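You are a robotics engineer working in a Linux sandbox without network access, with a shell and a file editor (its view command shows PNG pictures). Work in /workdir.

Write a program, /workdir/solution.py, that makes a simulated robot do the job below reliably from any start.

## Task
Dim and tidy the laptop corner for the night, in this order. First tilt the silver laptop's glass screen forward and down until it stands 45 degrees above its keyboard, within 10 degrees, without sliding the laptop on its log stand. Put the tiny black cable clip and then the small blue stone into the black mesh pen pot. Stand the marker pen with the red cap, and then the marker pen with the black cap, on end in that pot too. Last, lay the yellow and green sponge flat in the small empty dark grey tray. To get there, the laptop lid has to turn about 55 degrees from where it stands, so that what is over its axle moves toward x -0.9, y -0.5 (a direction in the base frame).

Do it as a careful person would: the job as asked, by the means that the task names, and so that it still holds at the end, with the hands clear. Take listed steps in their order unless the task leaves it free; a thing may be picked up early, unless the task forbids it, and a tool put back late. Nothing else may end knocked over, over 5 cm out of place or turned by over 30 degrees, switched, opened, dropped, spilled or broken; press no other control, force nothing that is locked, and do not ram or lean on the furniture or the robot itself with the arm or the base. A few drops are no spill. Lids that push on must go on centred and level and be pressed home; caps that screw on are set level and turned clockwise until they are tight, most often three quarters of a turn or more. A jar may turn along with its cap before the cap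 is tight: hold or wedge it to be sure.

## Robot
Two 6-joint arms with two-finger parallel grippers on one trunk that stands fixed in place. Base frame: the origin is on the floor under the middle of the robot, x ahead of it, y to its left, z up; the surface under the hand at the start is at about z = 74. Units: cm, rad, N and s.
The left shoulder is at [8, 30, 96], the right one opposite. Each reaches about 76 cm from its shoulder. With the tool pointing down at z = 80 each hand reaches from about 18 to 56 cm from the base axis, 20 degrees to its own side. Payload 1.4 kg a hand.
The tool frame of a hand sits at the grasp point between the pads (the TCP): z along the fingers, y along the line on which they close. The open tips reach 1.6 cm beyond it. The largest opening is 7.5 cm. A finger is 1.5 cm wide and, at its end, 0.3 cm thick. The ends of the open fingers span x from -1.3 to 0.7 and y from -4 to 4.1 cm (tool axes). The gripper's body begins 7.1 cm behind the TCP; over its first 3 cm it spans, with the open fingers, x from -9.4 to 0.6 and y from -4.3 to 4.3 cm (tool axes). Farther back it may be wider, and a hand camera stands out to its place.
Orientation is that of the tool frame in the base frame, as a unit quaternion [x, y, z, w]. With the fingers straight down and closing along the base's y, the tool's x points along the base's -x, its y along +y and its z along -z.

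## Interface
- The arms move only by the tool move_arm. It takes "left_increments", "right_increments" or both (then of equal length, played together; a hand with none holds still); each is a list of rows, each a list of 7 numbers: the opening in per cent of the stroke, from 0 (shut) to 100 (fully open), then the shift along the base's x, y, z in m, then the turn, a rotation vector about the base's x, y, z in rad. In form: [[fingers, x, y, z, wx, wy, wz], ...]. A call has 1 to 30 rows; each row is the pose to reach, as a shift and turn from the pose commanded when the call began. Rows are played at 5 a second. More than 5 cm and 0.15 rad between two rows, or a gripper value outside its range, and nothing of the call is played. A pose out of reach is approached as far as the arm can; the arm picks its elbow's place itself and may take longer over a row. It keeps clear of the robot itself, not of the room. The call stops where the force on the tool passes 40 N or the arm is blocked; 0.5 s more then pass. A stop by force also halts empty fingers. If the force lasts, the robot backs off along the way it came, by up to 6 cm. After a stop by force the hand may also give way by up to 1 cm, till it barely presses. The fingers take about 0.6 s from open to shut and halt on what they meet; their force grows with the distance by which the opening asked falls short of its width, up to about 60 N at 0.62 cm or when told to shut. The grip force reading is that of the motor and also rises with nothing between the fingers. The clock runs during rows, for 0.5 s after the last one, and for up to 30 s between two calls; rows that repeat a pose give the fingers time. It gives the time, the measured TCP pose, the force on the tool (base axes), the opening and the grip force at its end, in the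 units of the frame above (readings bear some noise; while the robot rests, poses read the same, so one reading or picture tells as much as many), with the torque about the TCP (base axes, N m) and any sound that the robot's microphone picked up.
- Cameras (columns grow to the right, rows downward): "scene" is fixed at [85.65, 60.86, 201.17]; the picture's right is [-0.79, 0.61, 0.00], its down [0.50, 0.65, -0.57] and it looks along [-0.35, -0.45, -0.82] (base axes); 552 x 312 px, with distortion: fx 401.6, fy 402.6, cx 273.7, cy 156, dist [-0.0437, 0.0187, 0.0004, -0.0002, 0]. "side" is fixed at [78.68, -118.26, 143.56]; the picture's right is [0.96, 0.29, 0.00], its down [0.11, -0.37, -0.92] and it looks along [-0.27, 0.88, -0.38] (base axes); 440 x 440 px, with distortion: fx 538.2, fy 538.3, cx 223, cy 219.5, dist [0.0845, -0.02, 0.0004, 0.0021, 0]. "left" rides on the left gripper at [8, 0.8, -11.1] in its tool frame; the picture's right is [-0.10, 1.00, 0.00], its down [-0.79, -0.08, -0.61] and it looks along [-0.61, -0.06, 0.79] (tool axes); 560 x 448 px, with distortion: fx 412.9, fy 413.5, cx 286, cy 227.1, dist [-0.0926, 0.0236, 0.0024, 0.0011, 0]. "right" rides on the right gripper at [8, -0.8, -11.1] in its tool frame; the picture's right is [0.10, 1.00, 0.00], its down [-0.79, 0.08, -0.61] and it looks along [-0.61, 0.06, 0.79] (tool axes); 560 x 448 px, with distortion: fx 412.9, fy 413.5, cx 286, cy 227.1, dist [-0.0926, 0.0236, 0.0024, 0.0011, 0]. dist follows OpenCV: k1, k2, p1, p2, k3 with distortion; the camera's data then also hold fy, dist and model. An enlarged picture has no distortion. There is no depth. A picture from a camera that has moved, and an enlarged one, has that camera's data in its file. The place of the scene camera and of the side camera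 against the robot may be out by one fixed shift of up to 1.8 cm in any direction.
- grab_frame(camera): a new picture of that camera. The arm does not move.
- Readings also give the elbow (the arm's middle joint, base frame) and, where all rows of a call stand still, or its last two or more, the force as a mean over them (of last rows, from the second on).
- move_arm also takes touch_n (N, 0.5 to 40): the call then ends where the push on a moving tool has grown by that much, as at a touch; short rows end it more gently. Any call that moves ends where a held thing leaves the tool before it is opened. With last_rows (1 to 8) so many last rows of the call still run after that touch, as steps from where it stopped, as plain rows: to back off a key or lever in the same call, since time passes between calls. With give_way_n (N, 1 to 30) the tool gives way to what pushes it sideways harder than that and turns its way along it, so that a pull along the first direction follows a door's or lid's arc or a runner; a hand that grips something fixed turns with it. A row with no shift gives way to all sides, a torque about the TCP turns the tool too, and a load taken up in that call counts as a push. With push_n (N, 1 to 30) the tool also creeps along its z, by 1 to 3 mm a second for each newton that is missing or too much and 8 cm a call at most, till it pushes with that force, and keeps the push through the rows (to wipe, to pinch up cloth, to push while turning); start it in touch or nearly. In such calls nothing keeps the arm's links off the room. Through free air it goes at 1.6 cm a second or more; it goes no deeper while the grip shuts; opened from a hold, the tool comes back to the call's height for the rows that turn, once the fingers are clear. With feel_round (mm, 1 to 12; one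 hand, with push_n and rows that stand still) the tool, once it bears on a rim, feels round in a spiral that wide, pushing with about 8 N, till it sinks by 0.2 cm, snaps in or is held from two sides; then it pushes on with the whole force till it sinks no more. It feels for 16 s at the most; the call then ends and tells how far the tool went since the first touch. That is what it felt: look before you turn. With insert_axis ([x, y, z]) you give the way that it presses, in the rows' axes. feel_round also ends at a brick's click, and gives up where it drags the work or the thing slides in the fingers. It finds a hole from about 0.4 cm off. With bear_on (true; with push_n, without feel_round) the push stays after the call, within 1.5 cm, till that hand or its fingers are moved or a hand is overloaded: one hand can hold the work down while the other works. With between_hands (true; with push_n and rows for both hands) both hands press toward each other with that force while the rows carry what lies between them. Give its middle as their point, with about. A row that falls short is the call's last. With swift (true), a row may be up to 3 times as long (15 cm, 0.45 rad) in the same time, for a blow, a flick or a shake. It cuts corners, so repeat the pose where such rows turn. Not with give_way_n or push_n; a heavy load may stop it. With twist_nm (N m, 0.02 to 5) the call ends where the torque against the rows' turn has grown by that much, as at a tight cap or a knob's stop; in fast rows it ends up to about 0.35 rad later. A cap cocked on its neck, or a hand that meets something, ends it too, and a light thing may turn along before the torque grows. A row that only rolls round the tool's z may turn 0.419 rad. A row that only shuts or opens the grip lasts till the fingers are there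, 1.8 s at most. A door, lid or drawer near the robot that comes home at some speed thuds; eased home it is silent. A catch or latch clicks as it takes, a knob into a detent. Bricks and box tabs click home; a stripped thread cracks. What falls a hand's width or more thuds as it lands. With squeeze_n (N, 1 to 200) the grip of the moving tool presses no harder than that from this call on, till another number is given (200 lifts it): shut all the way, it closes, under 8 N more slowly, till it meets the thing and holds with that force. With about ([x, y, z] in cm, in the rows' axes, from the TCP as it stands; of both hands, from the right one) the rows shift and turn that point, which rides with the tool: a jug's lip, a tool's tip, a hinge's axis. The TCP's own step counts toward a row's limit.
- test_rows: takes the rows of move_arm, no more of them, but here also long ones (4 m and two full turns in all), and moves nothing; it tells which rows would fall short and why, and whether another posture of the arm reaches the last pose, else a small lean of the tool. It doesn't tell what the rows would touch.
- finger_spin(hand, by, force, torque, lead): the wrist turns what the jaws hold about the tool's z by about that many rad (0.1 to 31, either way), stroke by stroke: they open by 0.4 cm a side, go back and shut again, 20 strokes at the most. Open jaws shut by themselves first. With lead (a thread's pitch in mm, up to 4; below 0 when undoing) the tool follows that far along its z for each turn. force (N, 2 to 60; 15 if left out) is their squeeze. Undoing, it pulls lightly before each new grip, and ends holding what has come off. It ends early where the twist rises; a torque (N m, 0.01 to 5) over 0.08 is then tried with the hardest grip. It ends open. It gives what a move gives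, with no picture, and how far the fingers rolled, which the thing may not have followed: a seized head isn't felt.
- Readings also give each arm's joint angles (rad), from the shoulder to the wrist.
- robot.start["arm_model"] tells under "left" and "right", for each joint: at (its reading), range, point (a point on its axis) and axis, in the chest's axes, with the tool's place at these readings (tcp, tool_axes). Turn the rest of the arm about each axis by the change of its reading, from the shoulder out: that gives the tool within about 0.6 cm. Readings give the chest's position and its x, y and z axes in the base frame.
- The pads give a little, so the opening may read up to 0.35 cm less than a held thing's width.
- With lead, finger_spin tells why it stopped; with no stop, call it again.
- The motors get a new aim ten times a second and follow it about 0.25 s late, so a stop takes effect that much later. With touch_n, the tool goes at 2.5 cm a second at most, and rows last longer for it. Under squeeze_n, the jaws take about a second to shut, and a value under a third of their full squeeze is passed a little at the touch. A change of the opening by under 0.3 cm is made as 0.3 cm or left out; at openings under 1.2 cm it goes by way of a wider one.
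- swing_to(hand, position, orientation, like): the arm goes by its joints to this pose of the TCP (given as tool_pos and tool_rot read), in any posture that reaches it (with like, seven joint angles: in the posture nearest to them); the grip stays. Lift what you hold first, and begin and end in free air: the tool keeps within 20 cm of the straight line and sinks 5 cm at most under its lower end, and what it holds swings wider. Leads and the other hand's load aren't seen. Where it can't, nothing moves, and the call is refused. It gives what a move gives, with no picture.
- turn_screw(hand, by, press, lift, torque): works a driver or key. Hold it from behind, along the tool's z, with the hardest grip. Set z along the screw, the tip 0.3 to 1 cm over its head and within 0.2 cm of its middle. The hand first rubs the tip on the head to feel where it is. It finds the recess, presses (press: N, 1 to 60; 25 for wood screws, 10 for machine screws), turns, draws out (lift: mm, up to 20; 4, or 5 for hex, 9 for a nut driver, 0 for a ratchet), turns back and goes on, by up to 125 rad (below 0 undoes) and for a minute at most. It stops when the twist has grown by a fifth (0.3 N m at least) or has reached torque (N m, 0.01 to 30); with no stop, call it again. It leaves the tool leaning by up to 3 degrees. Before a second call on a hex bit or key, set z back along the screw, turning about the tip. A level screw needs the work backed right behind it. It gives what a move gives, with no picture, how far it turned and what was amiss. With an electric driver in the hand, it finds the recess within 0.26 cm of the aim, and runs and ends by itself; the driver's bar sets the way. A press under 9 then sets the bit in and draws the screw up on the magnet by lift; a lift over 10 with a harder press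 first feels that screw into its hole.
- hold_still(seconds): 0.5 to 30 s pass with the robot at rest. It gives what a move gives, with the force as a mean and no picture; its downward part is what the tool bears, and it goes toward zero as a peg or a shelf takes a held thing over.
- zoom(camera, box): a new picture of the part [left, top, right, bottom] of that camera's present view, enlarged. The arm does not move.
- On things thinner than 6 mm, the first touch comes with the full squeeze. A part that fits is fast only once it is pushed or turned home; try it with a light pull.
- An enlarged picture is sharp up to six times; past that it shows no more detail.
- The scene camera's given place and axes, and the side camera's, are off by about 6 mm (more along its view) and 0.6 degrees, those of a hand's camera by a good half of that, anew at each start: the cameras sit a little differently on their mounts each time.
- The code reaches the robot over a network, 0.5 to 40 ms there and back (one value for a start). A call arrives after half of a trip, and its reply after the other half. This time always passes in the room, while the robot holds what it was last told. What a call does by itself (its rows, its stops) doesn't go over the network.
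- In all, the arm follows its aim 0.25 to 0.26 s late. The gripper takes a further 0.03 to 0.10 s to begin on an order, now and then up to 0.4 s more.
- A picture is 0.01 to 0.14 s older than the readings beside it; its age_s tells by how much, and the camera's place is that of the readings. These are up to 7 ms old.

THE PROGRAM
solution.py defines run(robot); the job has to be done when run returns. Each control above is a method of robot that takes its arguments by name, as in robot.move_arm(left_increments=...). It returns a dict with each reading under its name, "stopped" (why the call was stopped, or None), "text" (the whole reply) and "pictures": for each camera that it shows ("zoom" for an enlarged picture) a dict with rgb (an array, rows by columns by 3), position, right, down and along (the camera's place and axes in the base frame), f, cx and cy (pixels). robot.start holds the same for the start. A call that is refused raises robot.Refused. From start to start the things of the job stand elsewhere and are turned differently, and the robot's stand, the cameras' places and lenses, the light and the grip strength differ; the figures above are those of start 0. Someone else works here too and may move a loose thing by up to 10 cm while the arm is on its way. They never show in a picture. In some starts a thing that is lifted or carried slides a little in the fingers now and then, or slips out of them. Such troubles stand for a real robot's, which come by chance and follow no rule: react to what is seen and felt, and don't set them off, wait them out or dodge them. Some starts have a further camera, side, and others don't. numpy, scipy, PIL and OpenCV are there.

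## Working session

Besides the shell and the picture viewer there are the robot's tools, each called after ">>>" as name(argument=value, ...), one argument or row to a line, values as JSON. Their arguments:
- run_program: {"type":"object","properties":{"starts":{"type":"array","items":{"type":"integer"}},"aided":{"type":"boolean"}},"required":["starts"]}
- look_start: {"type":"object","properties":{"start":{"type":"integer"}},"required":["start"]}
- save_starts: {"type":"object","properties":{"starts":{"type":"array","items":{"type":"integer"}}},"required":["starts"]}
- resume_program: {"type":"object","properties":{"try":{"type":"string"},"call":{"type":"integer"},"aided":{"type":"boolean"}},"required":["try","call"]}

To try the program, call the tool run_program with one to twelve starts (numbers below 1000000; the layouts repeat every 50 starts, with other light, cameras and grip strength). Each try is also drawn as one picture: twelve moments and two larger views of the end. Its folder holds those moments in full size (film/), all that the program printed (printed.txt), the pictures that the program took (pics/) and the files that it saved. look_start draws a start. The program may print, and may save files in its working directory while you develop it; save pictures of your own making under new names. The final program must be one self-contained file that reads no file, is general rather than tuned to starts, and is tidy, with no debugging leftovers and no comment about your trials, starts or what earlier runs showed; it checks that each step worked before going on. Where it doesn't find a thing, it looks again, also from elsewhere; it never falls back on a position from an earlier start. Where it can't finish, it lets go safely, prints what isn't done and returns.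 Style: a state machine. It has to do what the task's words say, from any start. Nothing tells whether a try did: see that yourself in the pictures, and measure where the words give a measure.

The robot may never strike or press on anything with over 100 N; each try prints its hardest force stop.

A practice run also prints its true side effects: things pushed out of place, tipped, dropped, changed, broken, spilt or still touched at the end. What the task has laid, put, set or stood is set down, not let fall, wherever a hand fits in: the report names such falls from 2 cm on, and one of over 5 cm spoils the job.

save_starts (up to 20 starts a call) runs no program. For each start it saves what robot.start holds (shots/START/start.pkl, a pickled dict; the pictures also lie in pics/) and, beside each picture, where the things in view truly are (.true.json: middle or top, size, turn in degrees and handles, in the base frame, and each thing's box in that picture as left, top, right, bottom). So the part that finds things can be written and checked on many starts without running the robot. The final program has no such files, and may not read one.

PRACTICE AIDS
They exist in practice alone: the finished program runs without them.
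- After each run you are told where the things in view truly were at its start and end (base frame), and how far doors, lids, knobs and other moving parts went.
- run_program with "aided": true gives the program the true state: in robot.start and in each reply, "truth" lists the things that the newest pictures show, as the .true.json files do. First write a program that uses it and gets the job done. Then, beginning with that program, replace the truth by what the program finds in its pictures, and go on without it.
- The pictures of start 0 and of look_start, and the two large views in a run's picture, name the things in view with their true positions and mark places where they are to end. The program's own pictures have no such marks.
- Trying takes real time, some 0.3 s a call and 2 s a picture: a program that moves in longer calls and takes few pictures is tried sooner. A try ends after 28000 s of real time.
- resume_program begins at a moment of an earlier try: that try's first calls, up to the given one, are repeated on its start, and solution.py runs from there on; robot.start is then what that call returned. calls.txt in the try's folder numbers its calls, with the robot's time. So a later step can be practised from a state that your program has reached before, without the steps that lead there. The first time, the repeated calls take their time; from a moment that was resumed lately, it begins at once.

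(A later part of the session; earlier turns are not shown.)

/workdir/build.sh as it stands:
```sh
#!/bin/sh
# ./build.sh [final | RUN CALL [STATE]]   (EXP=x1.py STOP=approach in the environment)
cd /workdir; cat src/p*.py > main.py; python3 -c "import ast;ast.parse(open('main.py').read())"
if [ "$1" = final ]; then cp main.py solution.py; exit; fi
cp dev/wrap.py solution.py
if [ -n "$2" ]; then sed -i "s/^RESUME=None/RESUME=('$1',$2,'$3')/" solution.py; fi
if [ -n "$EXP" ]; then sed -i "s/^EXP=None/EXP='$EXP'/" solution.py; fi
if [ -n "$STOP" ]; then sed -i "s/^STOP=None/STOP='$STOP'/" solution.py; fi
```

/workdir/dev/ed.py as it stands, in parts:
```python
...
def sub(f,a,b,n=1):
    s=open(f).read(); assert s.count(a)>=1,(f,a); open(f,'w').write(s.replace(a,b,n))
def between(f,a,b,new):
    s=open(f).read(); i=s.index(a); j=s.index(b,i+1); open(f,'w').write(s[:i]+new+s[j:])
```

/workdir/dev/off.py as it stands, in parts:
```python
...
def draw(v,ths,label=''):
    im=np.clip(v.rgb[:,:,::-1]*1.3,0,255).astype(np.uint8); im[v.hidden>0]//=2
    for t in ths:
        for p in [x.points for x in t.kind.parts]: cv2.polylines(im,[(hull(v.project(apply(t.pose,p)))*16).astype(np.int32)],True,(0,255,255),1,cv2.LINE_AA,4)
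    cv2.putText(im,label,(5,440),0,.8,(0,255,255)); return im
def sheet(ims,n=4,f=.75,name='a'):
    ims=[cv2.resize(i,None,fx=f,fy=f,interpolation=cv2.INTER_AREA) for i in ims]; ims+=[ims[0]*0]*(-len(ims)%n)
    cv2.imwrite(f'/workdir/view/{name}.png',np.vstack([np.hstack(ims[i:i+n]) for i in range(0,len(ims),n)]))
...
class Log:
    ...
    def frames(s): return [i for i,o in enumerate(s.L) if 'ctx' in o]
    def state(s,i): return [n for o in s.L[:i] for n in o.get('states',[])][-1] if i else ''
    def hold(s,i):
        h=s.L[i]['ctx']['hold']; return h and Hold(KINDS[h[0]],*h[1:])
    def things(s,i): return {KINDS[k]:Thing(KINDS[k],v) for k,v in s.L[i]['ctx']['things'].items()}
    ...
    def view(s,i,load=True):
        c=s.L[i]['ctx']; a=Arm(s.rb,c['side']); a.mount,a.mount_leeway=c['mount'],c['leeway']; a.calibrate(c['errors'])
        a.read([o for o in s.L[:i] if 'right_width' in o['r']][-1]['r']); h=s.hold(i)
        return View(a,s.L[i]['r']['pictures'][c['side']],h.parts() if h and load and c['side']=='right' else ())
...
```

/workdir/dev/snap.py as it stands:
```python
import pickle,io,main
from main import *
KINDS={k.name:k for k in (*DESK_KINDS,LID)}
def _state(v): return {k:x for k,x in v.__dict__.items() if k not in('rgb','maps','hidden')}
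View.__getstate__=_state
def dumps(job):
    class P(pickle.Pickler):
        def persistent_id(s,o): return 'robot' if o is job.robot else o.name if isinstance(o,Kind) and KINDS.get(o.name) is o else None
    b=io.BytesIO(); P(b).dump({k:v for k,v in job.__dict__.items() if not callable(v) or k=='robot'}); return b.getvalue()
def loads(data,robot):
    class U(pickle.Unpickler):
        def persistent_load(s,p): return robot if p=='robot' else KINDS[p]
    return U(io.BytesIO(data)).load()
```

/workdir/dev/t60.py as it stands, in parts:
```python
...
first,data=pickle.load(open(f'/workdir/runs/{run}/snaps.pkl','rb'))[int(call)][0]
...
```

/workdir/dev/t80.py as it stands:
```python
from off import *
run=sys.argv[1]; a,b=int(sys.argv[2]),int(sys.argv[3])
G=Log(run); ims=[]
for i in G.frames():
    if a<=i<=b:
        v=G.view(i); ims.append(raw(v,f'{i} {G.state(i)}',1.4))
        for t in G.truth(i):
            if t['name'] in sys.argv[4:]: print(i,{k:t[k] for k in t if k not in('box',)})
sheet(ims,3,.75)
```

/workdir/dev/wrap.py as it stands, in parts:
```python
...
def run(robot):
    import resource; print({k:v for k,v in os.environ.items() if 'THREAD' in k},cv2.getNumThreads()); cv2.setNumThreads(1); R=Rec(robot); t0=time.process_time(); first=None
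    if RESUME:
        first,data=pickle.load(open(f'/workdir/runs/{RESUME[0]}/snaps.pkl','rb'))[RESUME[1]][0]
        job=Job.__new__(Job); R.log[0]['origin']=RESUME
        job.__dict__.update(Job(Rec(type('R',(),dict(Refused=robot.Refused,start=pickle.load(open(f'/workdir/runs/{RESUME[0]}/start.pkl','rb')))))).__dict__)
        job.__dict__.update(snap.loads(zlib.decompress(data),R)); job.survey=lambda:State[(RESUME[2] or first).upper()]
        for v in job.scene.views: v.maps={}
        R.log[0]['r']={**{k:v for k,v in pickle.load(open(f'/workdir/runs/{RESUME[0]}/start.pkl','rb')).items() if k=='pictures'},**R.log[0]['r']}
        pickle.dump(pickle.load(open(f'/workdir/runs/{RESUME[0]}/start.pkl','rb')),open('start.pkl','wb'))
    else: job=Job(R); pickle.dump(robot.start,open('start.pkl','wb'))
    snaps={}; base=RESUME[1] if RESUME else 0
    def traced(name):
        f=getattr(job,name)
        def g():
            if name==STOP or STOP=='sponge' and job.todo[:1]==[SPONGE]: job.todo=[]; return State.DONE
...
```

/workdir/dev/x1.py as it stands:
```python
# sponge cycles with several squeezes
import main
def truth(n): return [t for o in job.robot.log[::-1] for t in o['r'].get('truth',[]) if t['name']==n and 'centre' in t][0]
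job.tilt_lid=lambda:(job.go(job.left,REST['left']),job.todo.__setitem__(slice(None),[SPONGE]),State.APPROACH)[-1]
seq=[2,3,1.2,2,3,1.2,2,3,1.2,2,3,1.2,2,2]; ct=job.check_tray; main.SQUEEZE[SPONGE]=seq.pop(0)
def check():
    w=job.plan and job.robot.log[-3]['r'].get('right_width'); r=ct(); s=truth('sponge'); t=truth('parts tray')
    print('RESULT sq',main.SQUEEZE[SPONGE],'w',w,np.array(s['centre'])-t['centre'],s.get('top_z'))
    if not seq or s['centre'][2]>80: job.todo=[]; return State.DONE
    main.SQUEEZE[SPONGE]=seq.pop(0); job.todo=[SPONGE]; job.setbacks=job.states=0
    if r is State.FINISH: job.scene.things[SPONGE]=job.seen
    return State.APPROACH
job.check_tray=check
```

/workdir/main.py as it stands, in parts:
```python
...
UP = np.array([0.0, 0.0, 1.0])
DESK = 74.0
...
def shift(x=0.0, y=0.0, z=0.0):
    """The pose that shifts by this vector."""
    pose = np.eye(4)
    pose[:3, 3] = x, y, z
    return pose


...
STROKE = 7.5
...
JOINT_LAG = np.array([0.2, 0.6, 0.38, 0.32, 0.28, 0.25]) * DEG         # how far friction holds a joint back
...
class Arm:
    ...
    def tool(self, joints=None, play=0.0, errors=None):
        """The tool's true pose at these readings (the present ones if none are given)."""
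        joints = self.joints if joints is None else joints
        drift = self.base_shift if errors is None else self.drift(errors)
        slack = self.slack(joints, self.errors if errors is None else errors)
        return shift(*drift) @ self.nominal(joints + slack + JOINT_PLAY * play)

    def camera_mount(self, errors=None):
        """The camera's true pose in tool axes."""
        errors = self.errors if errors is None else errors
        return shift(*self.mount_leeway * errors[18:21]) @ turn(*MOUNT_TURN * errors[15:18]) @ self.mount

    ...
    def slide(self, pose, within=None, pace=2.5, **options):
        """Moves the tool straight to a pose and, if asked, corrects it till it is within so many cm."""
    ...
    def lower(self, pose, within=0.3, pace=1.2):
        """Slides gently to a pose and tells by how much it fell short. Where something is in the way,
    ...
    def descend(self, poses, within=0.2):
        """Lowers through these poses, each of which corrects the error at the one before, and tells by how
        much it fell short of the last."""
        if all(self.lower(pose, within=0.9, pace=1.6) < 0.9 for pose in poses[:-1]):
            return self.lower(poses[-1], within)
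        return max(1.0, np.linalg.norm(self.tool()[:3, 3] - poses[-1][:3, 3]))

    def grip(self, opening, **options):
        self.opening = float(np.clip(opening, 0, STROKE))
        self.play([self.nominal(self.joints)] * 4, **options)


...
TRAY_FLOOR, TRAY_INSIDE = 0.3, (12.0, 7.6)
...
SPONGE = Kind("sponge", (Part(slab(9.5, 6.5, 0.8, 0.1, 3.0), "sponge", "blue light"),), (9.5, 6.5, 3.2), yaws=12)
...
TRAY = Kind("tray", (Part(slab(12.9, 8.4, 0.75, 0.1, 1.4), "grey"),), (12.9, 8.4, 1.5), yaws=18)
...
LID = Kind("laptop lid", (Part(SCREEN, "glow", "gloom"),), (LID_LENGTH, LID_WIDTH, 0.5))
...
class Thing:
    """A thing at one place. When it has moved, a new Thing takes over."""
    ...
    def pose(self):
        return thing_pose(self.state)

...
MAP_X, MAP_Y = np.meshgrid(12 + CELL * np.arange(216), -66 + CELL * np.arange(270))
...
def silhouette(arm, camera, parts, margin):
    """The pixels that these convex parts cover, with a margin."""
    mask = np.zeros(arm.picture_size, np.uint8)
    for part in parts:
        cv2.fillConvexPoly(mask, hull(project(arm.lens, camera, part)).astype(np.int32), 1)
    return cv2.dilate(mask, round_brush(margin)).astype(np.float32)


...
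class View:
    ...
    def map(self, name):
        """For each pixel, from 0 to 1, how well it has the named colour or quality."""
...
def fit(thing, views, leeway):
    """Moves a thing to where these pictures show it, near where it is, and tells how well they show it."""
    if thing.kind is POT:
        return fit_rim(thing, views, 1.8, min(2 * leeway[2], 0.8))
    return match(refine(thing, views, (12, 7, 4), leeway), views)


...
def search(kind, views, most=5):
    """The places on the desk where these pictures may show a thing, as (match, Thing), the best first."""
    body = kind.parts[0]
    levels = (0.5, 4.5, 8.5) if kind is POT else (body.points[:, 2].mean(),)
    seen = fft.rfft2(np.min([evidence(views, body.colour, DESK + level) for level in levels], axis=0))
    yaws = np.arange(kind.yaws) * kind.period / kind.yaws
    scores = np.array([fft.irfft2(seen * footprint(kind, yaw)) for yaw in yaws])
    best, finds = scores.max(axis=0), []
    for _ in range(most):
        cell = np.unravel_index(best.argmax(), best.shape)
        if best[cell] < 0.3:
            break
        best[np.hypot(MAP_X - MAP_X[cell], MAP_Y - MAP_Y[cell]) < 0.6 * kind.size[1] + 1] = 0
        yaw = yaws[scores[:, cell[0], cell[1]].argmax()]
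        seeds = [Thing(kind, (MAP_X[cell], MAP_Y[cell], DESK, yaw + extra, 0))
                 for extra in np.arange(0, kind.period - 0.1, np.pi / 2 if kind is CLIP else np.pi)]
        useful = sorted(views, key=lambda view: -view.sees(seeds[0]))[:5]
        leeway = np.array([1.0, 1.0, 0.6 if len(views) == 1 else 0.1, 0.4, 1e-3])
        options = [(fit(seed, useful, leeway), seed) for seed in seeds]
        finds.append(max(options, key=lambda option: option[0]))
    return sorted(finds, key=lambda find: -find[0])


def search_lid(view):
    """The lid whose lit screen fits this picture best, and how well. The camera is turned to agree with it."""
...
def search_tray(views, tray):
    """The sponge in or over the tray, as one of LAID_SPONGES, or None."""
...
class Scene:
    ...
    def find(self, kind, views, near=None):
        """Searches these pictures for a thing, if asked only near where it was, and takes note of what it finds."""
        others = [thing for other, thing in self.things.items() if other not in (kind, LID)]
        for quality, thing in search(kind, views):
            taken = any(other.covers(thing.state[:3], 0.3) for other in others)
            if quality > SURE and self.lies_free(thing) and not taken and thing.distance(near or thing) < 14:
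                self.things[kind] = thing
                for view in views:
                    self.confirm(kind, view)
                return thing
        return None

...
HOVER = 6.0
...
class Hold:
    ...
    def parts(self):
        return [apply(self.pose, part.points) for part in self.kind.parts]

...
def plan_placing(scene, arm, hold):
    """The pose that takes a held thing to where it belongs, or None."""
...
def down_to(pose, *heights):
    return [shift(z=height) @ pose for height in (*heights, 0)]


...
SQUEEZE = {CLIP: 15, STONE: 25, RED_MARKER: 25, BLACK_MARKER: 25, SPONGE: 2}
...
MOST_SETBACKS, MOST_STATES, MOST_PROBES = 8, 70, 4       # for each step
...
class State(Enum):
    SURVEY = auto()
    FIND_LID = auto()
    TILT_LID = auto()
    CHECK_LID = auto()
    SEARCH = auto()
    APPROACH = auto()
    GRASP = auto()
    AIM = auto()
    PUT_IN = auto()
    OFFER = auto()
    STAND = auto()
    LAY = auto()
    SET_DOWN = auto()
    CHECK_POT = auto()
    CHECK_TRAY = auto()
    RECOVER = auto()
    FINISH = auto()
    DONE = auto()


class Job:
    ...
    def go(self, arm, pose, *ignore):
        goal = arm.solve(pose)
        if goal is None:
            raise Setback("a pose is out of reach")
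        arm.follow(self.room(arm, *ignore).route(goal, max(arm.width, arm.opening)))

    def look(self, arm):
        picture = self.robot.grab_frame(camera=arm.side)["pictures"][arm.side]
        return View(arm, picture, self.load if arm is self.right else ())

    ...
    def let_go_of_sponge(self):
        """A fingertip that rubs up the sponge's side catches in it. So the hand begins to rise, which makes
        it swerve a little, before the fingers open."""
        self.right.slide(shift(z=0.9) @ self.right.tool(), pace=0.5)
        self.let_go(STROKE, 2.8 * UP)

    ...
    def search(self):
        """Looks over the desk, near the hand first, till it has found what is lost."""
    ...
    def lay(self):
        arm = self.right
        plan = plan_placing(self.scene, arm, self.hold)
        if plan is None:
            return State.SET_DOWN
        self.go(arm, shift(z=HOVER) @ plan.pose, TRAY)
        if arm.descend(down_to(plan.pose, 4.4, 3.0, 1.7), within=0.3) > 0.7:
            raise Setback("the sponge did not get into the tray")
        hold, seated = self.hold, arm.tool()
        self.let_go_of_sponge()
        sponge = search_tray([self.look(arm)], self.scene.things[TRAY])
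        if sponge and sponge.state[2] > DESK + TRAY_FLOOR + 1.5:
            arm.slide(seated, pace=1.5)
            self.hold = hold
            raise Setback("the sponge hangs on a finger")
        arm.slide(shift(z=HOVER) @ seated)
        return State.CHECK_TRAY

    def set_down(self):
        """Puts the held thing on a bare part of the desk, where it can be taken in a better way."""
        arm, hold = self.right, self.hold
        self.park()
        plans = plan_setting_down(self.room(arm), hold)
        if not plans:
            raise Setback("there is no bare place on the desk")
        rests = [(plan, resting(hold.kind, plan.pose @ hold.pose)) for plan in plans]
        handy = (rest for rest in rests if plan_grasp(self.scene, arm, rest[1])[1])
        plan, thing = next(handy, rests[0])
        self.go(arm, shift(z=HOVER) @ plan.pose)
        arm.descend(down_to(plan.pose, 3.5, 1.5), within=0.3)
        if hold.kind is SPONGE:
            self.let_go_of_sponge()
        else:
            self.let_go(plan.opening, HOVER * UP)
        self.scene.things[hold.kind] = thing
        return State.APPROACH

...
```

```bash
cd /workdir; cat dev/x3.py dev/x4.py; cat dev/rec.py; cat dev/ed.py; sed -n 165,182p runs/036_start1/calls.txt | cut -c1-200
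```

```text
# sponge release trials in the tray, with the truth
import main
def truth(n): return [t for o in job.robot.log[::-1] for t in o['r'].get('truth',[]) if t['name']==n and 'centre' in t][0]
job.tilt_lid=lambda:(job.go(job.left,REST['left']),job.todo.__setitem__(slice(None),[SPONGE]),State.APPROACH)[-1]
def lay():
    a=job.right; plan=plan_placing(job.scene,a,job.hold); job.go(a,shift(z=HOVER)@plan.pose,TRAY)
    y=plan.pose[:3,1]*[1,1,0]; y/=np.linalg.norm(y); x=np.cross(y,UP); rel=lambda:(np.array(truth('sponge')['centre'])-truth('parts tray')['centre']).round(1)
    print('lean',round(np.arcsin(plan.pose[2,1]),2),'y',y); tray0=np.array(truth('parts tray')['centre'])
    for n,up in enumerate([.9]*14+[0]*14):
        P=shift(*(np.array(truth('parts tray')['centre'])-tray0)*[1,1,0])@plan.pose
        if n:
            Q=shift(*rel()*[1,1,0])@shift(x=.3)@P
            a.descend(down_to(Q,3,1.7),within=.3); a.grip(0,squeeze_n=2); a.grip(0); a.slide(shift(z=3)@Q,pace=1.5)
        w=a.width
        a.descend(down_to(P,1.7),within=.3); t0=a.tool()[:3,3]
        if up: a.slide(shift(z=up)@a.tool(),pace=.5)
        t1=a.tool()[:3,3]; ra=rel()
        a.grip(STROKE); r0=rel()
        a.slide(shift(z=2.8)@a.tool(),pace=1.5); r1=rel()
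        print('\nT',n,up,'w',w,(t1-t0).round(1),ra,r0,r1,'hand',(a.tool()[:3,3]-t1).round(1),end=' ')
        for how in ('squeeze','along','twist','deep','shake'):
            if rel()[2]<1.5: break
            if how=='squeeze':
                a.slide(placed(P,t0+.6*UP),pace=1.5); a.grip(0,squeeze_n=2); a.grip(STROKE)
            if how=='along':
                a.slide(placed(P,t0+.5*UP),pace=1.5); a.slide(placed(P,t0+.5*UP+2.5*x),pace=1.5)
            if how=='twist':
                a.slide(placed(P,t0+.8*UP),pace=1.5); a.slide(placed(turn(z=.3)@P,t0+.8*UP),pace=1.5)
            if how=='deep':
                a.slide(placed(P,t0),pace=1.5); a.slide(placed(P,t0+1.2*y),pace=1.5)
            if how=='shake':
                a.slide(placed(P,t0+1*UP),pace=1.5); a.play([shift(z=6)@a.nominal(a.joints)]*3,swift=True); print(how,rel(),end=' ')
            else: a.slide(shift(z=2.8)@a.tool(),pace=1.5); print(how,rel(),end=' ')
        if rel()[2]>1.5: break
    job.todo=[]; return State.DONE
job.lay=lay
# does the picture move after a move?
import main
def check_pot():
    a=job.right; a.opening=STROKE; R=job.robot; out=[]
    g=lambda:R.grab_frame(camera='right')['pictures']['right']
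    def series(tag,n=7):
        j=a.joints; P=[]
        for k in range(n): P.append(g()); time.sleep(.25)
        a.read(R.hold_still(seconds=.6)); P.append(g()); out.append((tag,j,a.joints,P))
    J=lambda e:np.array([.3,1.23-.5*e,e,1.5-.5*e,0,0])
    def raw(e,rows): a.play([a.nominal(j) for j in np.linspace(a.joints,J(e),rows+1)[1:]])
    job.go(a,a.tool(J(1.0)))
    raw(.75,3); series('to .75',2)
    raw(.45,3); series('to .45 fast')
    raw(.75,3); series('to .75 fast')
    raw(.45,15); series('to .45 slow',4)
    raw(.75,15); series('to .75 slow',4)
    for e in (.65,.55,.45,.55,.65,.75): raw(e,1); series(f'step {e}',4)
    for tag,j,j2,P in out:
        G=[cv2.cvtColor(p['rgb'],cv2.COLOR_RGB2GRAY)[:170].astype(np.float32) for p in P]
        print('\n',tag,j[1:4],j2[1:4],[round(cv2.phaseCorrelate(G[-1],x)[0][1]) for x in G[:-1]],[round(413*(p['along'][2]-P[-1]['along'][2])) for p in P[:-1]],end='')
    job.todo=[]; return State.DONE
job.check_pot=check_pot
import pickle, numpy as np
class Rec:
    """Records every call; hides the truth from the program."""
    def __init__(s,robot):
        s._r=robot; s.Refused=robot.Refused; s.log=[dict(name='start',args={},r=robot.start)]; s.truth=robot.start.get('truth'); s.start={k:v for k,v in robot.start.items() if k!='truth'}
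    def __getattr__(s,name):
        def call(**k):
            r=getattr(s._r,name)(**k); s.log.append(dict(name=name,args=k,r=r))
            if 'truth' in r: s.truth=r['truth']
            return {k:v for k,v in r.items() if k!='truth'}
        return call
    def save(s): pickle.dump(s.log,open('log.pkl','wb'))
G,A,V,S,P,J=('/workdir/src/'+n for n in('p1_geometry.py','p2_arm.py','p3_vision.py','p4_scene.py','p5_plans.py','p6_job.py'))
def sub(f,a,b,n=1):
    s=open(f).read(); assert s.count(a)>=1,(f,a); open(f,'w').write(s.replace(a,b,n))
def between(f,a,b,new):
    s=open(f).read(); i=s.index(a); j=s.index(b,i+1); open(f,'w').write(s[:i]+new+s[j:])
165 455.8 s move_arm
166 457.9 s move_arm
167 460.5 s move_arm
168 464.3 s move_arm
169 464.3 s grab_frame
170 467.5 s move_arm
171 469.5 s move_arm
172 471.1 s move_arm
173 472.9 s move_arm
174 474.8 s move_arm
175 476.5 s move_arm
176 478.0 s move_arm
177 479.8 s move_arm
178 479.8 s grab_frame
179 482.3 s move_arm
180 487.4 s move_arm
181 487.4 s grab_frame
182 490.1 s move_arm
```

```bash
cd /workdir; for r in 020_start62 021_start62 022_start62; do echo == $r; tail -32 runs/$r/trace.txt | cut -c1-260; done
```

```text
== 020_start62
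== 021_start62
== 022_start62tail: cannot open 'runs/020_start62/trace.txt' for reading: No such file or directory
tail: cannot open 'runs/021_start62/trace.txt' for reading: No such file or directory
tail: cannot open 'runs/022_start62/trace.txt' for reading: No such file or directory
```

```bash
cd /workdir; for r in 020_start62 021_start62 022_start62; do echo == $r; grep -A1 "^T " runs/$r/printed.txt | cut -c1-260 | head -32; done
```

```text
== 020_start62
== 021_start62
T 0 0 0 w 6.16 [-0.3  0.1  1.2] [-0.3  0.2  1.2] hand [-0.   0.   2.9] 
T 1 0 0 w 6.19 [-0.3  0.3  1.2] [0.2 0.3 1.8] hand [-0.3  0.   2.2] down [0.5 0.2 1.2] side 1 [0.8 0.2 1.8] side -1 [0.9 0.4 3.5] cpu 36 calls 65
== 022_start62
T 0 0.9 w 6.16 [-0.2  0.   0.3] [-0.6  0.1  1.8] [-0.5  0.1  1.2] [-0.5  0.1  1.2] hand [ 0.2 -0.1  3. ] 
T 1 0.9 w 5.59 [-0.   0.   0.5] [-0.5  0.4  1.7] [-0.5  0.5  1.2] [-0.5  0.5  1.2] hand [0.  0.1 2.9] 
T 2 0.9 w 5.93 [-0.3 -0.1  0.5] [-0.3  0.   1.4] [-0.3 -0.1  1.2] [-0.3 -0.1  1.2] hand [ 0.  -0.1  2.3] 
T 3 0.9 w 5.72 [-0.2  0.1  0.5] [-0.6 -0.2  1.6] [-0.5 -0.2  1.2] [-0.5 -0.2  1.2] hand [-0.   0.   2.5] 
T 4 0.9 w 6.06 [ 0.1 -0.   0.8] [-0.2 -0.3  2. ] [-0.3 -0.3  1.2] [-0.3 -0.3  1.2] hand [-0.1 -0.1  2.4] 
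T 5 0.9 w 6.02 [-0.1  0.   0.6] [-0.4 -0.1  1.8] [-0.4 -0.1  1.2] [-0.4 -0.1  1.2] hand [ 0.1 -0.   2.7] 
T 6 0.9 w 5.99 [-0.2  0.   0.5] [-0.6 -0.1  1.7] [-0.6 -0.1  1.2] [-0.6 -0.1  1.2] hand [ 0.  -0.   2.8] 
T 7 0.9 w 5.83 [-0.2  0.   0.4] [-0.4  0.   1.7] [-0.5  0.   1.2] [-0.5  0.   1.2] hand [0.  0.1 2.6] 
T 8 0.9 w 6.04 [-0.3  0.   0.3] [-0.6  0.   1.3] [-0.6  0.   1.2] [-0.6  0.   1.2] hand [-0.1  0.   2.6] 
T 9 0.9 w 6.04 [-0.3  0.   0.5] [-0.2  0.1  1.8] [-0.1  0.1  1.2] [-0.1  0.1  1.2] hand [ 0.  -0.   2.7] 
T 10 0.9 w 6.04 [ 0.  -0.   0.7] [-0.6  0.   2. ] [-0.6  0.1  1.2] [-0.6  0.1  1.2] hand [-0.   0.   2.7] 
T 11 0.9 w 5.99 [-0.1 -0.1  0.5] [-0.7  0.   1.5] [-0.6  0.   1.2] [-0.6  0.   1.2] hand [0.  0.1 2.8] 
T 12 0.9 w 6.19 [-0.1  0.1  0.6] [-0.2  0.   1.8] [-0.3  0.   1.2] [-0.3  0.   1.2] hand [-0.   0.   2.6] 
T 13 0.9 w 6.04 [-0.3  0.   0.4] [-0.5  0.   1.5] [-0.6  0.   1.2] [-0.6  0.   1.2] hand [0.1 0.  3.1] 
T 14 0 w 5.97 [0. 0. 0.] [-0.2 -0.2  1.5] [-0.2 -0.2  1.2] [-0.2 -0.2  1.2] hand [ 0.  -0.   2.6] 
T 15 0 w 6.19 [0. 0. 0.] [-0.4 -0.2  1.2] [-0.3 -0.2  1.2] [-0.3 -0.2  1.2] hand [-0.   0.   2.6] 
T 16 0 w 6.04 [0. 0. 0.] [-0.4  0.   1.2] [-0.4  0.   1.2] [-0.4  0.   1.2] hand [-0.1  0.   2.6] 
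T 17 0 w 5.72 [0. 0. 0.] [0.1 0.  1.3] [0.1 0.  1.2] [0.1 0.  1.2] hand [-0.1  0.1  2.3] 
T 18 0 w 6.06 [0. 0. 0.] [-0.3  0.   1.6] [-0.3 -0.1  1.2] [ 0.4 -0.1  2.1] hand [-0.3  0.   2.6] squeeze [ 0.  -0.2  1.2] 
T 19 0 w 6.04 [0. 0. 0.] [-0.3 -0.3  1.4] [-0.3 -0.4  1.2] [ 0.3 -0.3  2. ] hand [-0.3 -0.   2.4] squeeze [-0.2 -0.3  1.2] 
T 20 0 w 6.06 [0. 0. 0.] [-0.5 -0.2  1.2] [-0.5 -0.2  1.2] [-0.5 -0.2  1.2] hand [ 0.  -0.   2.5] 
T 21 0 w 6.02 [0. 0. 0.] [-0.1 -0.2  1.2] [-0.2 -0.2  1.2] [-0.2 -0.2  1.2] hand [-0.2  0.1  2.5] 
T 22 0 w 6.04 [0. 0. 0.] [-0.5 -0.3  1.2] [-0.6 -0.2  1.2] [-0.6 -0.2  1.2] hand [-0.2  0.1  2.6] 
T 23 0 w 5.74 [0. 0. 0.] [-0.2  0.   1.3] [-0.1  0.   1.2] [-0.1  0.   1.2] hand [0.  0.  2.8] 
T 24 0 w 6.06 [0. 0. 0.] [-0.6 -0.1  1.2] [-0.6 -0.1  1.2] [-0.6 -0.1  1.2] hand [-0.2  0.   2.5] 
T 25 0 w 5.81 [0. 0. 0.] [-0.4 -0.2  1.3] [-0.3 -0.2  1.2] [-0.3 -0.2  1.2] hand [ 0.1 -0.   2.5] 
T 26 0 w 6.04 [0. 0. 0.] [-0.4  0.   1.4] [-0.4  0.   1.2] [-0.4  0.   1.2] hand [-0.2  0.1  2.5] 
T 27 0 w 6.06 [0. 0. 0.] [-0.5 -0.1  1.2] [-0.6 -0.2  1.2] [-0.6 -0.2  1.2] hand [-0.  -0.   2.6] cpu 6 calls 322
```

```bash
cd /workdir/dev; cat > t81.py <<'E'
from off import *
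import glob,os
for d in sorted(glob.glob('/workdir/runs/03[2-6]_*')):
    run=os.path.basename(d)
    try: G=Log(run)
    except Exception as e: continue
    F=G.frames(); lay=[i for i in F if G.state(i)=='lay']
    for i in lay:
        j=[k for k in F if k<i][-1]; h=G.hold(j); a,b=G.view(j),G.view(i)
        if h is None: print(run,'no hold'); continue
        m=silhouette(b.arm,b.arm.camera_mount(),h.parts(),0)*(1-b.hidden)
        sa,sb=a.map('sponge'),b.map('sponge')
        print(run,i,'area held',int(sa.sum()),'after',int(sb.sum()),round(sb.sum()/sa.sum(),2),'model',int(m.sum()),round(sb.sum()/m.sum(),2),'overlap',round((sb*m).sum()/m.sum(),2),'held overlap',round((sa*m).sum()/m.sum(),2))
E
python3 t81.py
```

```text
032_start11 176 area held 47323 after 40410 0.85 model 48895 0.83 overlap 0.75 held overlap 0.92
032_start17 169 area held 44126 after 35690 0.81 model 46727 0.76 overlap 0.63 held overlap 0.86
032_start21 203 area held 52442 after 43413 0.83 model 50015 0.87 overlap 0.71 held overlap 0.95
032_start28 237 area held 43976 after 44837 1.02 model 47107 0.95 overlap 0.71 held overlap 0.84
032_start6 193 area held 50289 after 43872 0.87 model 51941 0.84 overlap 0.72 held overlap 0.93
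034_start24 176 area held 57183 after 49602 0.87 model 54386 0.91 overlap 0.76 held overlap 0.97
034_start25 177 area held 54612 after 45875 0.84 model 53625 0.86 overlap 0.73 held overlap 0.93
034_start26 233 area held 64246 after 49495 0.77 model 54768 0.9 overlap 0.75 held overlap 0.97
034_start29 185 area held 46146 after 39745 0.86 model 45883 0.87 overlap 0.68 held overlap 0.95
035_start31 165 area held 47343 after 40901 0.86 model 46076 0.89 overlap 0.72 held overlap 0.95
035_start34 185 area held 47951 after 41804 0.87 model 47300 0.88 overlap 0.74 held overlap 0.94
035_start35 170 area held 42646 after 41890 0.98 model 50334 0.83 overlap 0.73 held overlap 0.83
035_start36 252 area held 53047 after 43925 0.83 model 50497 0.87 overlap 0.73 held overlap 0.96
035_start37 166 area held 48190 after 40270 0.84 model 47410 0.85 overlap 0.69 held overlap 0.96
035_start39 167 area held 52816 after 40040 0.76 model 48555 0.82 overlap 0.7 held overlap 0.94
036_start0 183 area held 54213 after 45432 0.84 model 54433 0.83 overlap 0.75 held overlap 0.95
036_start1 178 area held 48792 after 58196 1.19 model 48966 1.19 overlap 0.88 held overlap 0.94
036_start12 197 area held 55421 after 44848 0.81 model 52191 0.86 overlap 0.73 held overlap 0.96
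036_start36 176 area held 52330 after 50452 0.96 model 50251 1.0 overlap 0.75 held overlap 0.96
036_start4 221 area held 49822 after 42551 0.85 model 45306 0.94 overlap 0.75 held overlap 0.96
036_start53 205 area held 52897 after 43478 0.82 model 52841 0.82 overlap 0.72 held overlap 0.96
```

```bash
cd /workdir; cp -r src dev/src_v4; cat > /tmp/e.py <<'E'
from ed import *
sub(V,'''        options = [(fit(seed, useful, leeway), seed) for seed in seeds]
        finds.append''','''        options = [(fit(seed, useful, leeway), seed) for seed in seeds]
        if kind is SPONGE and len(views) > 1 and options[0][0] < 0.7:
            propped = [Thing(kind, (MAP_X[cell], MAP_Y[cell], DESK + 0.8, yaw + extra, pitch), "not sponge")
                       for extra, pitch in product((0, -0.4, 0.4), (0, -0.25, 0.25))]
            options += [(fit(seed, useful, np.array([1, 1, 1, 0.3, 0.2])) - 0.1, seed) for seed in propped]
        finds.append''')
sub(V,'''    """The places on the desk where these pictures may show a thing, as (match, Thing), the best first."""''',
'''    """The places on the desk where these pictures may show a thing, as (match, Thing), the best first.
    The sponge may also lie propped on the tray."""''')
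sub(S,'''        others = [thing for other, thing in self.things.items() if other not in (kind, LID)]''',
'''        others = [thing for other, thing in self.things.items() if other not in (kind, LID, TRAY if kind is SPONGE else None)]''')
between(J,'''        hold, seated = self.hold, arm.tool()
''','''    def set_down(self):''','''        return State.RELEASE

    def release(self):
        """Lets go of the sponge. If it then hangs on a finger, setting it down and gripping it anew frees it."""
        arm, seated = self.right, self.right.tool()
        self.let_go_of_sponge()
        sponge = search_tray([self.look(arm)], self.scene.things[TRAY])
        if sponge and sponge.state[2] < DESK + TRAY_FLOOR + 1.5 or self.setbacks > MOST_SETBACKS - 4:
            arm.slide(shift(z=HOVER) @ seated)
            return State.CHECK_TRAY
        print("The sponge has not stayed in the tray.")
        self.setbacks += 1
        arm.lower(seated)
        arm.grip(0, squeeze_n=SQUEEZE[SPONGE])
        return State.RELEASE

''')
sub(J,"    LAY = auto()\n","    LAY = auto()\n    RELEASE = auto()\n")
E
PYTHONPATH=dev python3 /tmp/e.py; ./build.sh; cd dev; cat t60.py | head -20; cat > t82.py <<'E'
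from off import *
G=Log('036_start1'); F=[i for i in G.frames() if 180<i<212]
V=[G.view(i) for i in F]
for n in (2,4,6):
  for a in (0,2):
    t0=time.time(); print(a,n,[(round(q,2),t.state,t.cue) for q,t in search(SPONGE,V[a:a+n])],round(time.time()-t0,1))
t=search(SPONGE,V[2:4])[0][1]
sheet([draw(v,[t]) for v in V[:4]],4,.6)
E
python3 t82.py
```

```text
from off import *
import zlib,snap
run,call=sys.argv[1].split(':')
first,data=pickle.load(open(f'/workdir/runs/{run}/snaps.pkl','rb'))[int(call)][0]
D=snap.loads(zlib.decompress(data),R()); S=D['scene']; A=D['right']; L=D['left']; hold=D['hold']
room=Room(S,A,hold); print(first,A.joints,A.width,A.opening,'clear',room.clearance(A.joints,A.width), A.tool()[:3,3],L.tool()[:3,3],S.things[POT].state)
print({k.name:v[[0,-1]] for k,v in S.standing.items()})
for z in (0,2,4,6,9):
    for back in (0,4):
        j=A.solve(shift(*(z*UP-back*toward(A.joints[0])))@A.tool()); print(z,back,j, None if j is None else (room.clearance(j,A.width),room.clearance(j,7.5)))
for p in viewpoints(room,S.things[POT],STROKE)[:2]+DESK_VIEWS[:2]:
    try: room.route(A.solve(p),7.5); print('ok')
    except Setback as e: print(e)
0 2 [(np.float64(0.75), array([ 51.12, -29.73,  75.06,   0.06,   0.28]), 'not sponge'), (np.float64(0.21), array([ 56.26, -30.55,  73.82,   1.49,   0.  ]), None)] 0.6
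2 2 [(np.float64(0.88), array([ 50.77, -29.52,  74.89,   0.07,   0.23]), 'not sponge'), (np.float64(0.21), array([ 53.11, -27.9 ,  73.99,   0.72,   0.  ]), None)] 0.5
0 4 [(np.float64(0.15), array([ 49.03, -28.53,  74.22,   1.47,  -0.13]), 'not sponge'), (np.float64(0.13), array([ 54.65, -28.8 ,  74.09,   2.09,   0.  ]), None)] 0.9
2 4 [(np.float64(0.76), array([ 50.98, -29.4 ,  74.82,   0.06,   0.24]), 'not sponge'), (np.float64(0.17), array([ 55.2 , -28.77,  73.96,   1.56,  -0.  ]), None), (np.float64(0.01), array([45.19, -1.17, 75.09,  1.45, -0.23]), 'not sponge')] 1.3
0 6 [(np.float64(0.68), array([ 50.89, -29.51,  75.23,   0.06,   0.28]), 'not sponge'), (np.float64(0.12), array([ 54.62, -28.77,  74.04,   2.11,   0.  ]), None), (np.float64(0.0), array([45.3 , -1.5 , 74.  ,  1.05,  0.  ]), None)] 1.6
2 6 [(np.float64(0.75), array([ 51.07, -29.43,  75.01,   0.07,   0.29]), 'not sponge'), (np.float64(0.25), array([ 55.63, -28.53,  74.07,   1.5 ,  -0.  ]), None), (np.float64(0.01), array([45.19, -1.17, 75.09,  1.45, -0.23]), 'not sponge')] 1.7
```

View /workdir/view/a.png

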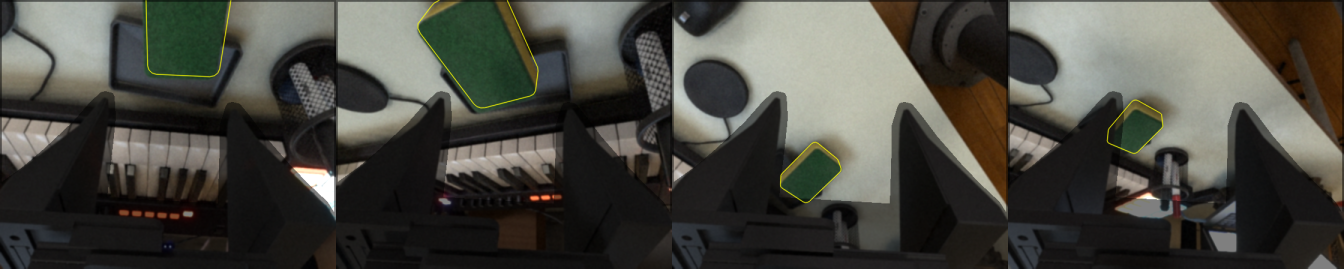

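```bash
cd /workdir; sed -i "s/^        for v in job.scene.views: v.maps={}/        for v in job.scene.views: v.maps={}\n        if 'right_width' in robot.start: job.right.read(robot.start); job.left.read(robot.start)/" dev/wrap.py
cat > dev/x5.py <<'E'
# from 036_start1 call 177: the sponge hangs
def first():
    a=job.right; a.opening=STROKE; job.hold=None; a.lag=JOINT_LAG*[0,-1,-1,0,0,0]
    a.lower(shift(0.1,0,-3.3)@a.tool()); a.grip(0,squeeze_n=2); print('w',a.width)
    return State.RELEASE
job.survey=first
E
EXP=x5.py ./build.sh 036_start1 169
```

```text
(no output)
```

>>> resume_program(
  try="036_start1",
  call=177,
  aided=true,
)

```text
start 1: the program ran to its end; ended at 603 s after 61 calls; force stops 0; side effects: none; picture: runs/037_start1/film.png
truly, at the start (base frame, cm): laptop lid middle [59.0, 22.9, 95.8], turned to 100.1 degrees (shut 0.0, open 125.0); cable clip middle [32.4, -33.3, 75.1], turned 166.0 degrees; pen pot middle [55.2, -15.9, 78.9], turned 16.0 degrees; blue stone middle [29.0, -19.5, 75.2], turned 29.0 degrees; marker pen middle [42.4, -33.8, 74.9], turned 54.0 degrees; pen pot top [55.2, -15.9, 74.4], turned 16.0 degrees; marker pen middle [46.0, -15.0, 74.9], turned -90.0 degrees; sponge middle [37.8, -14.9, 75.6]; parts tray top [56.6, -30.5, 74.3], turned -97.0 degrees; laptop control key middle [39.7, 27.0, 84.2], slid to -0.0 (shut 0.0, open 0.2); laptop shift key middle [42.1, 27.1, 84.2], slid to -0.0 (shut 0.0, open 0.2); laptop caps key middle [43.5, 29.2, 84.2], slid to -0.0 (shut 0.0, open 0.2); laptop function key middle [40.8, 25.1, 84.2], slid to -0.0 (shut 0.0, open 0.2); laptop a key middle [44.6, 27.3, 84.2], slid to -0.0 (shut 0.0, open 0.2); laptop tab key middle [45.3, 30.2,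 84.2], slid to -0.0 (shut 0.0, open 0.2); laptop z key middle [43.8, 24.3, 84.2], slid to -0.0 (shut 0.0, open 0.2)
truly, at the end (base frame, cm): laptop lid middle [50.3, 17.9, 92.6], turned to 44.0 degrees (shut 0.0, open 125.0); cable clip middle [54.1, -15.2, 75.1], turned 161.0 degrees; pen pot middle [56.1, -15.3, 78.9], turned 16.0 degrees; blue stone middle [57.4, -16.5, 75.6], turned -82.0 degrees; marker pen middle [56.6, -13.2, 81.2], turned 69.0 degrees; pen pot top [56.1, -15.3, 74.4], turned 16.0 degrees; marker pen middle [55.1, -17.4, 81.1], turned 41.0 degrees; sponge middle [55.8, -31.1, 76.0]; parts tray top [56.5, -30.5, 74.3], turned -97.0 degrees; laptop control key middle [39.7, 27.0, 84.2], slid to -0.0 (shut 0.0, open 0.2); laptop caps key middle [43.5, 29.2, 84.2], slid to -0.0 (shut 0.0, open 0.2); laptop shift key middle [42.1, 27.1, 84.2], slid to -0.0 (shut 0.0, open 0.2); laptop tab key middle [45.3, 30.2, 84.2], slid to -0.0 (shut 0.0, open 0.2); laptop escape key middle [47.2, 31.3, 84.2], slid to -0.0 (shut 0.0, open 0.2); laptop function key middle [40.8, 25.1, 84.2], slid to -0.0 (shut 0.0, open 0.2); laptop a key middle [44.6, 27.3, 84.2], slid to -0.0 (shut 0.0, open 0.2)
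truly, parts that move: laptop lid turns from 0 (shut) to 125 (open) degrees: 100.1 at the start, 44 to 100.1 on the way, 44 at the end; laptop control key slides from 0 (shut) to 2 (open) mm: -0 at the start, -0 to -0 on the way, -0 at the end; laptop shift key slides from 0 (shut) to 2 (open) mm: -0 at the start, -0 to -0 on the way, -0 at the end; laptop caps key slides from 0 (shut) to 2 (open) mm: -0 at the start, -0 to -0 on the way, -0 at the end; laptop function key slides from 0 (shut) to 2 (open) mm: -0 at the start, -0 to -0 on the way, -0 at the end; laptop a key slides from 0 (shut) to 2 (open) mm: -0 at the start, -0 to -0 on the way, -0 at the end; laptop tab key slides from 0 (shut) to 2 (open) mm: -0 at the start, -0 to -0 on the way, -0 at the end; laptop z key slides from 0 (shut) to 2 (open) mm: -0 at the start, -0 to -0 on the way, -0 at the end
{'OPENBLAS_NUM_THREADS': '1', 'OMP_NUM_THREADS': '1'} 2
Setback in CHECK_TRAY: the sponge does not show in the tray
Setback in APPROACH: the sponge is not where it was
Setback in GRASP: the fingers did not get round the sponge
cpu 16 calls 62 MB 190
```

```bash
cd /workdir/dev; cat ../runs/037_start1/trace.txt | cut -c1-400; python3 t80.py 037_start1 0 40 sponge | cut -c1-200
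```

```text
w 6.21
[172 t486] release laid 0.76 [0.44 1.25 1.45 1.49 0.01] [177 t493] check_tray laid 0.19 [-0.47 -1.39 -0.3   1.49  0.21] laid 0.25 [-1.25 -1.14 -0.01  1.49  0.14] Setback in CHECK_TRAY: the sponge does not show in the tray
[181 t501] recover [181 t501] search [185 t511] approach Setback in APPROACH: the sponge is not where it was
[187 t518] recover [187 t518] search [191 t526] approach [195 t533] grasp Setback in GRASP: the fingers did not get round the sponge
[202 t546] recover [203 t549] approach [207 t555] grasp [212 t567] aim [214 t571] lay [219 t581] release laid 0.97 [-0.13 -0.18  0.42  1.59 -0.  ] [224 t588] check_tray laid 0.91 [-0.09 -0.41  0.27  1.58  0.01] sponge [5.42 3.82] [0.53 0.18 0.01 0.01 0.  ]
Done: lay the sponge in the tray.
[228 t597] finish 
7 {'name': 'sponge', 'centre': [56.5, -29.9, 77.7], 'corners': [[60.4, -26.2, 78.7], [54.6, -24.8, 78.5], [52.5, -33.7, 76.6], [58.3, -35.1, 76.8]], 'top_z': 79.6}
10 {'name': 'sponge', 'centre': [53.8, -30.4, 77.0], 'corners': [[59.3, -30.8, 77.1], [56.4, -25.6, 77.8], [48.2, -30.1, 76.9], [51.1, -35.2, 76.1]], 'top_z': 79.5}
12 {'name': 'sponge', 'centre': [53.8, -30.4, 77.0], 'corners': [[59.3, -30.8, 77.1], [56.4, -25.6, 77.8], [48.2, -30.1, 76.9], [51.1, -35.2, 76.1]], 'top_z': 79.5}
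14 {'name': 'sponge', 'centre': [53.8, -30.4, 77.0], 'corners': [[59.3, -30.8, 77.1], [56.4, -25.6, 77.8], [48.2, -30.1, 76.9], [51.1, -35.2, 76.1]], 'top_z': 79.5}
16 {'name': 'sponge', 'centre': [53.8, -30.4, 77.0], 'corners': [[59.3, -30.8, 77.1], [56.4, -25.6, 77.8], [48.2, -30.1, 76.9], [51.1, -35.2, 76.1]], 'top_z': 79.5}
18 {'name': 'sponge', 'centre': [53.8, -30.4, 77.0], 'corners': [[59.3, -30.8, 77.1], [56.4, -25.6, 77.8], [48.2, -30.1, 76.9], [51.1, -35.2, 76.1]], 'top_z': 79.5}
20 {'name': 'sponge', 'centre': [53.8, -30.4, 77.0], 'corners': [[59.3, -30.8, 77.1], [56.4, -25.6, 77.8], [48.2, -30.1, 76.9], [51.1, -35.2, 76.1]], 'top_z': 79.5}
22 {'name': 'sponge', 'centre': [53.8, -30.4, 77.0], 'corners': [[59.3, -30.8, 77.1], [56.4, -25.6, 77.8], [48.2, -30.1, 76.9], [51.1, -35.2, 76.1]], 'top_z': 79.5}
24 {'name': 'sponge', 'centre': [53.8, -30.4, 77.0], 'corners': [[59.3, -30.8, 77.1], [56.4, -25.6, 77.8], [48.2, -30.1, 76.9], [51.1, -35.2, 76.1]], 'top_z': 79.5}
26 {'name': 'sponge', 'centre': [53.8, -30.4, 77.0], 'corners': [[59.3, -30.8, 77.1], [56.4, -25.6, 77.8], [48.2, -30.1, 76.9], [51.1, -35.2, 76.1]], 'top_z': 79.5}
36 {'name': 'sponge', 'centre': [53.8, -30.4, 77.0], 'corners': [[59.3, -30.8, 77.1], [56.4, -25.6, 77.8], [48.2, -30.1, 76.9], [51.1, -35.2, 76.1]], 'top_z': 79.5}
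38 {'name': 'sponge', 'centre': [53.8, -30.4, 77.0], 'corners': [[59.3, -30.8, 77.1], [56.4, -25.6, 77.8], [48.2, -30.1, 76.9], [51.1, -35.2, 76.1]], 'top_z': 79.5}
```

View /workdir/view/a.png

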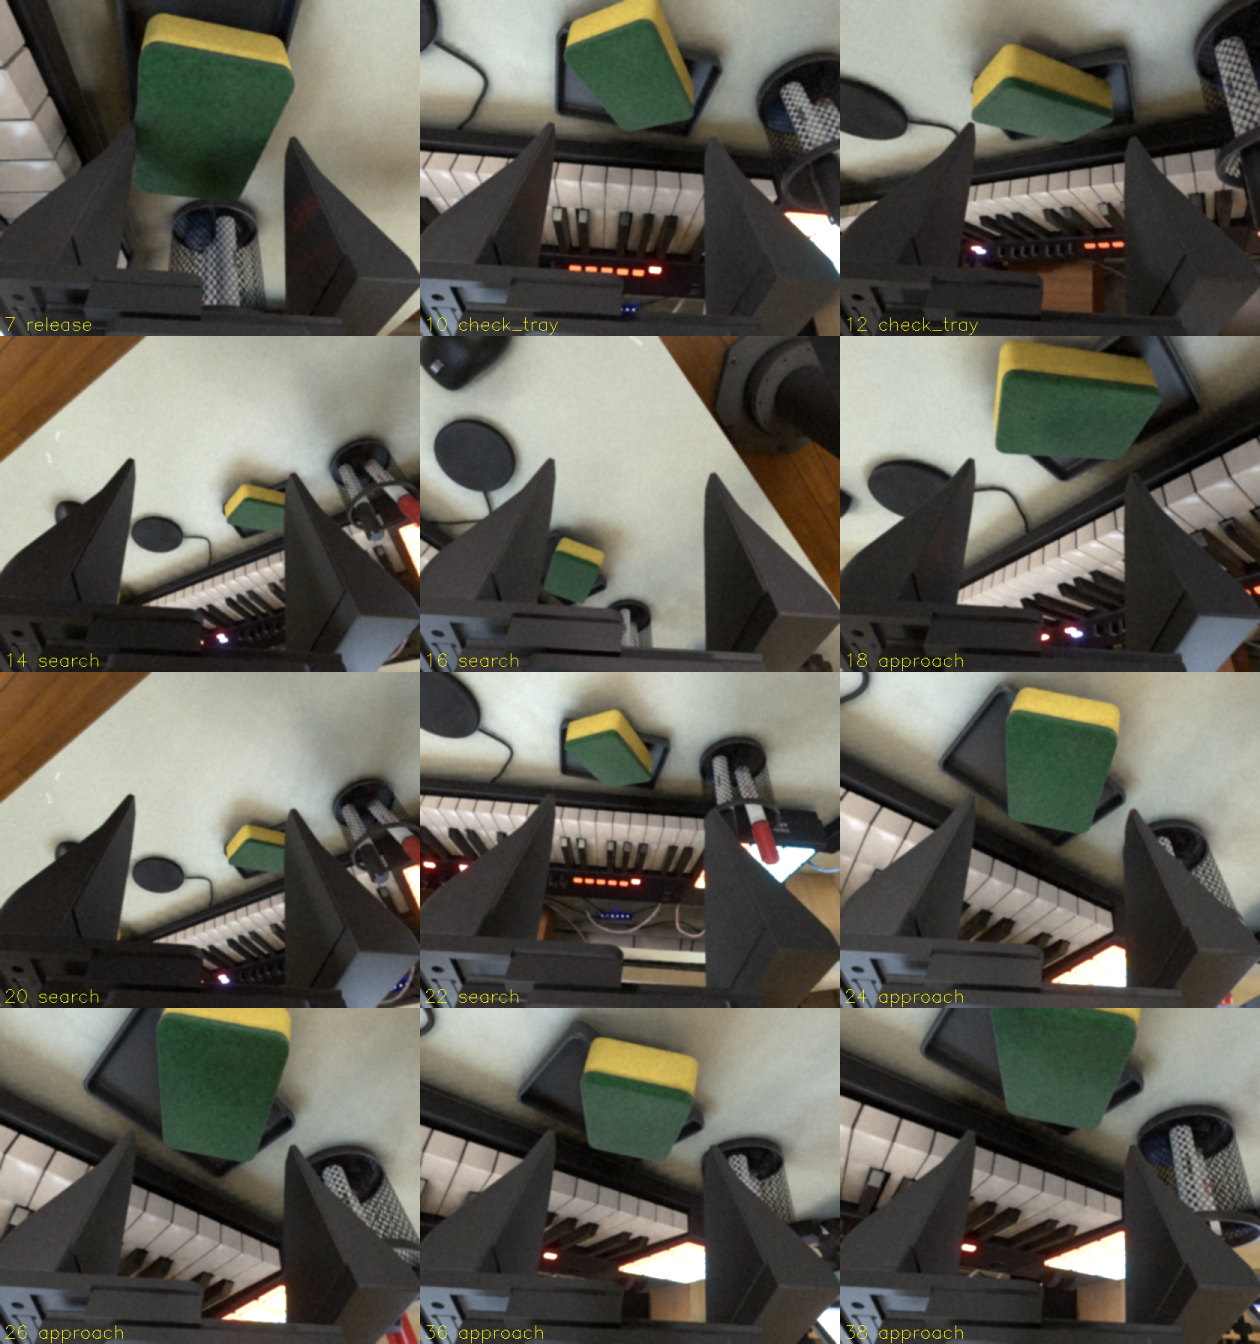

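```bash
cd /workdir; cat > dev/x6.py <<'E'
# ways to free a hooked sponge, with the truth
def truth(n): return [t for o in job.robot.log[::-1] for t in o['r'].get('truth',[]) if t['name']==n and 'centre' in t][0]
def lay():
    a=job.right; plan=plan_placing(job.scene,a,job.hold); job.go(a,shift(z=HOVER)@plan.pose,TRAY)
    y=plan.pose[:3,1]*[1,1,0]; y/=np.linalg.norm(y); x=np.cross(y,UP); rel=lambda:((np.array(truth('sponge')['centre'])-truth('parts tray')['centre'])@np.c_[x,y,UP]).round(1)
    tray0=np.array(truth('parts tray')['centre']); hows=['rock','along','squeeze']; k=0
    for n in range(22):
        if a.time>1130: break
        T=(np.array(truth('parts tray')['centre'])-tray0)*[1,1,0]; P=shift(*T)@plan.pose
        if n:
            r=rel(); Q=shift(*(r[0]*x+r[1]*y))@P
            a.descend(down_to(Q,1.7),within=.3); a.grip(0,squeeze_n=(2,5)[n%4>1]); a.slide(shift(z=2)@Q,pace=1.5)
        a.descend(down_to(P,1.7),within=.3); t0=a.tool(); a.grip(STROKE); s=(1,-1)[n%2]
        a.slide(shift(*(s*1.2*y))@t0,pace=1); a.slide(shift(*(s*1.2*y+3.7*UP))@t0,pace=1.5)
        print('\nT',n,s,T.round(1),rel(),end=' ')
        for m in range(5):
            if rel()[2]<1.5: break
            how=hows[(k+m)%3]; a.lower(t0)
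            if how=='squeeze': a.grip(0,squeeze_n=2); job.let_go_of_sponge()
            if how=='along': a.slide(shift(*(3*x+.2*UP))@t0,pace=1); a.slide(shift(*(3*x+3.7*UP))@t0,pace=1.5)
            if how=='rock':
                for d in (1.1,-1.1,0): a.slide(shift(*(d*y+.3*UP))@t0,pace=1)
                a.slide(shift(z=3.7)@t0,pace=1.5)
            print(how,rel(),end=' ')
        k+=m>0
        if rel()[2]>1.5: break
    job.todo=[]; return State.DONE
job.lay=lay; job.survey=lay
E
EXP=x6.py ./build.sh 036_start1 169
```

```text
(no output)
```

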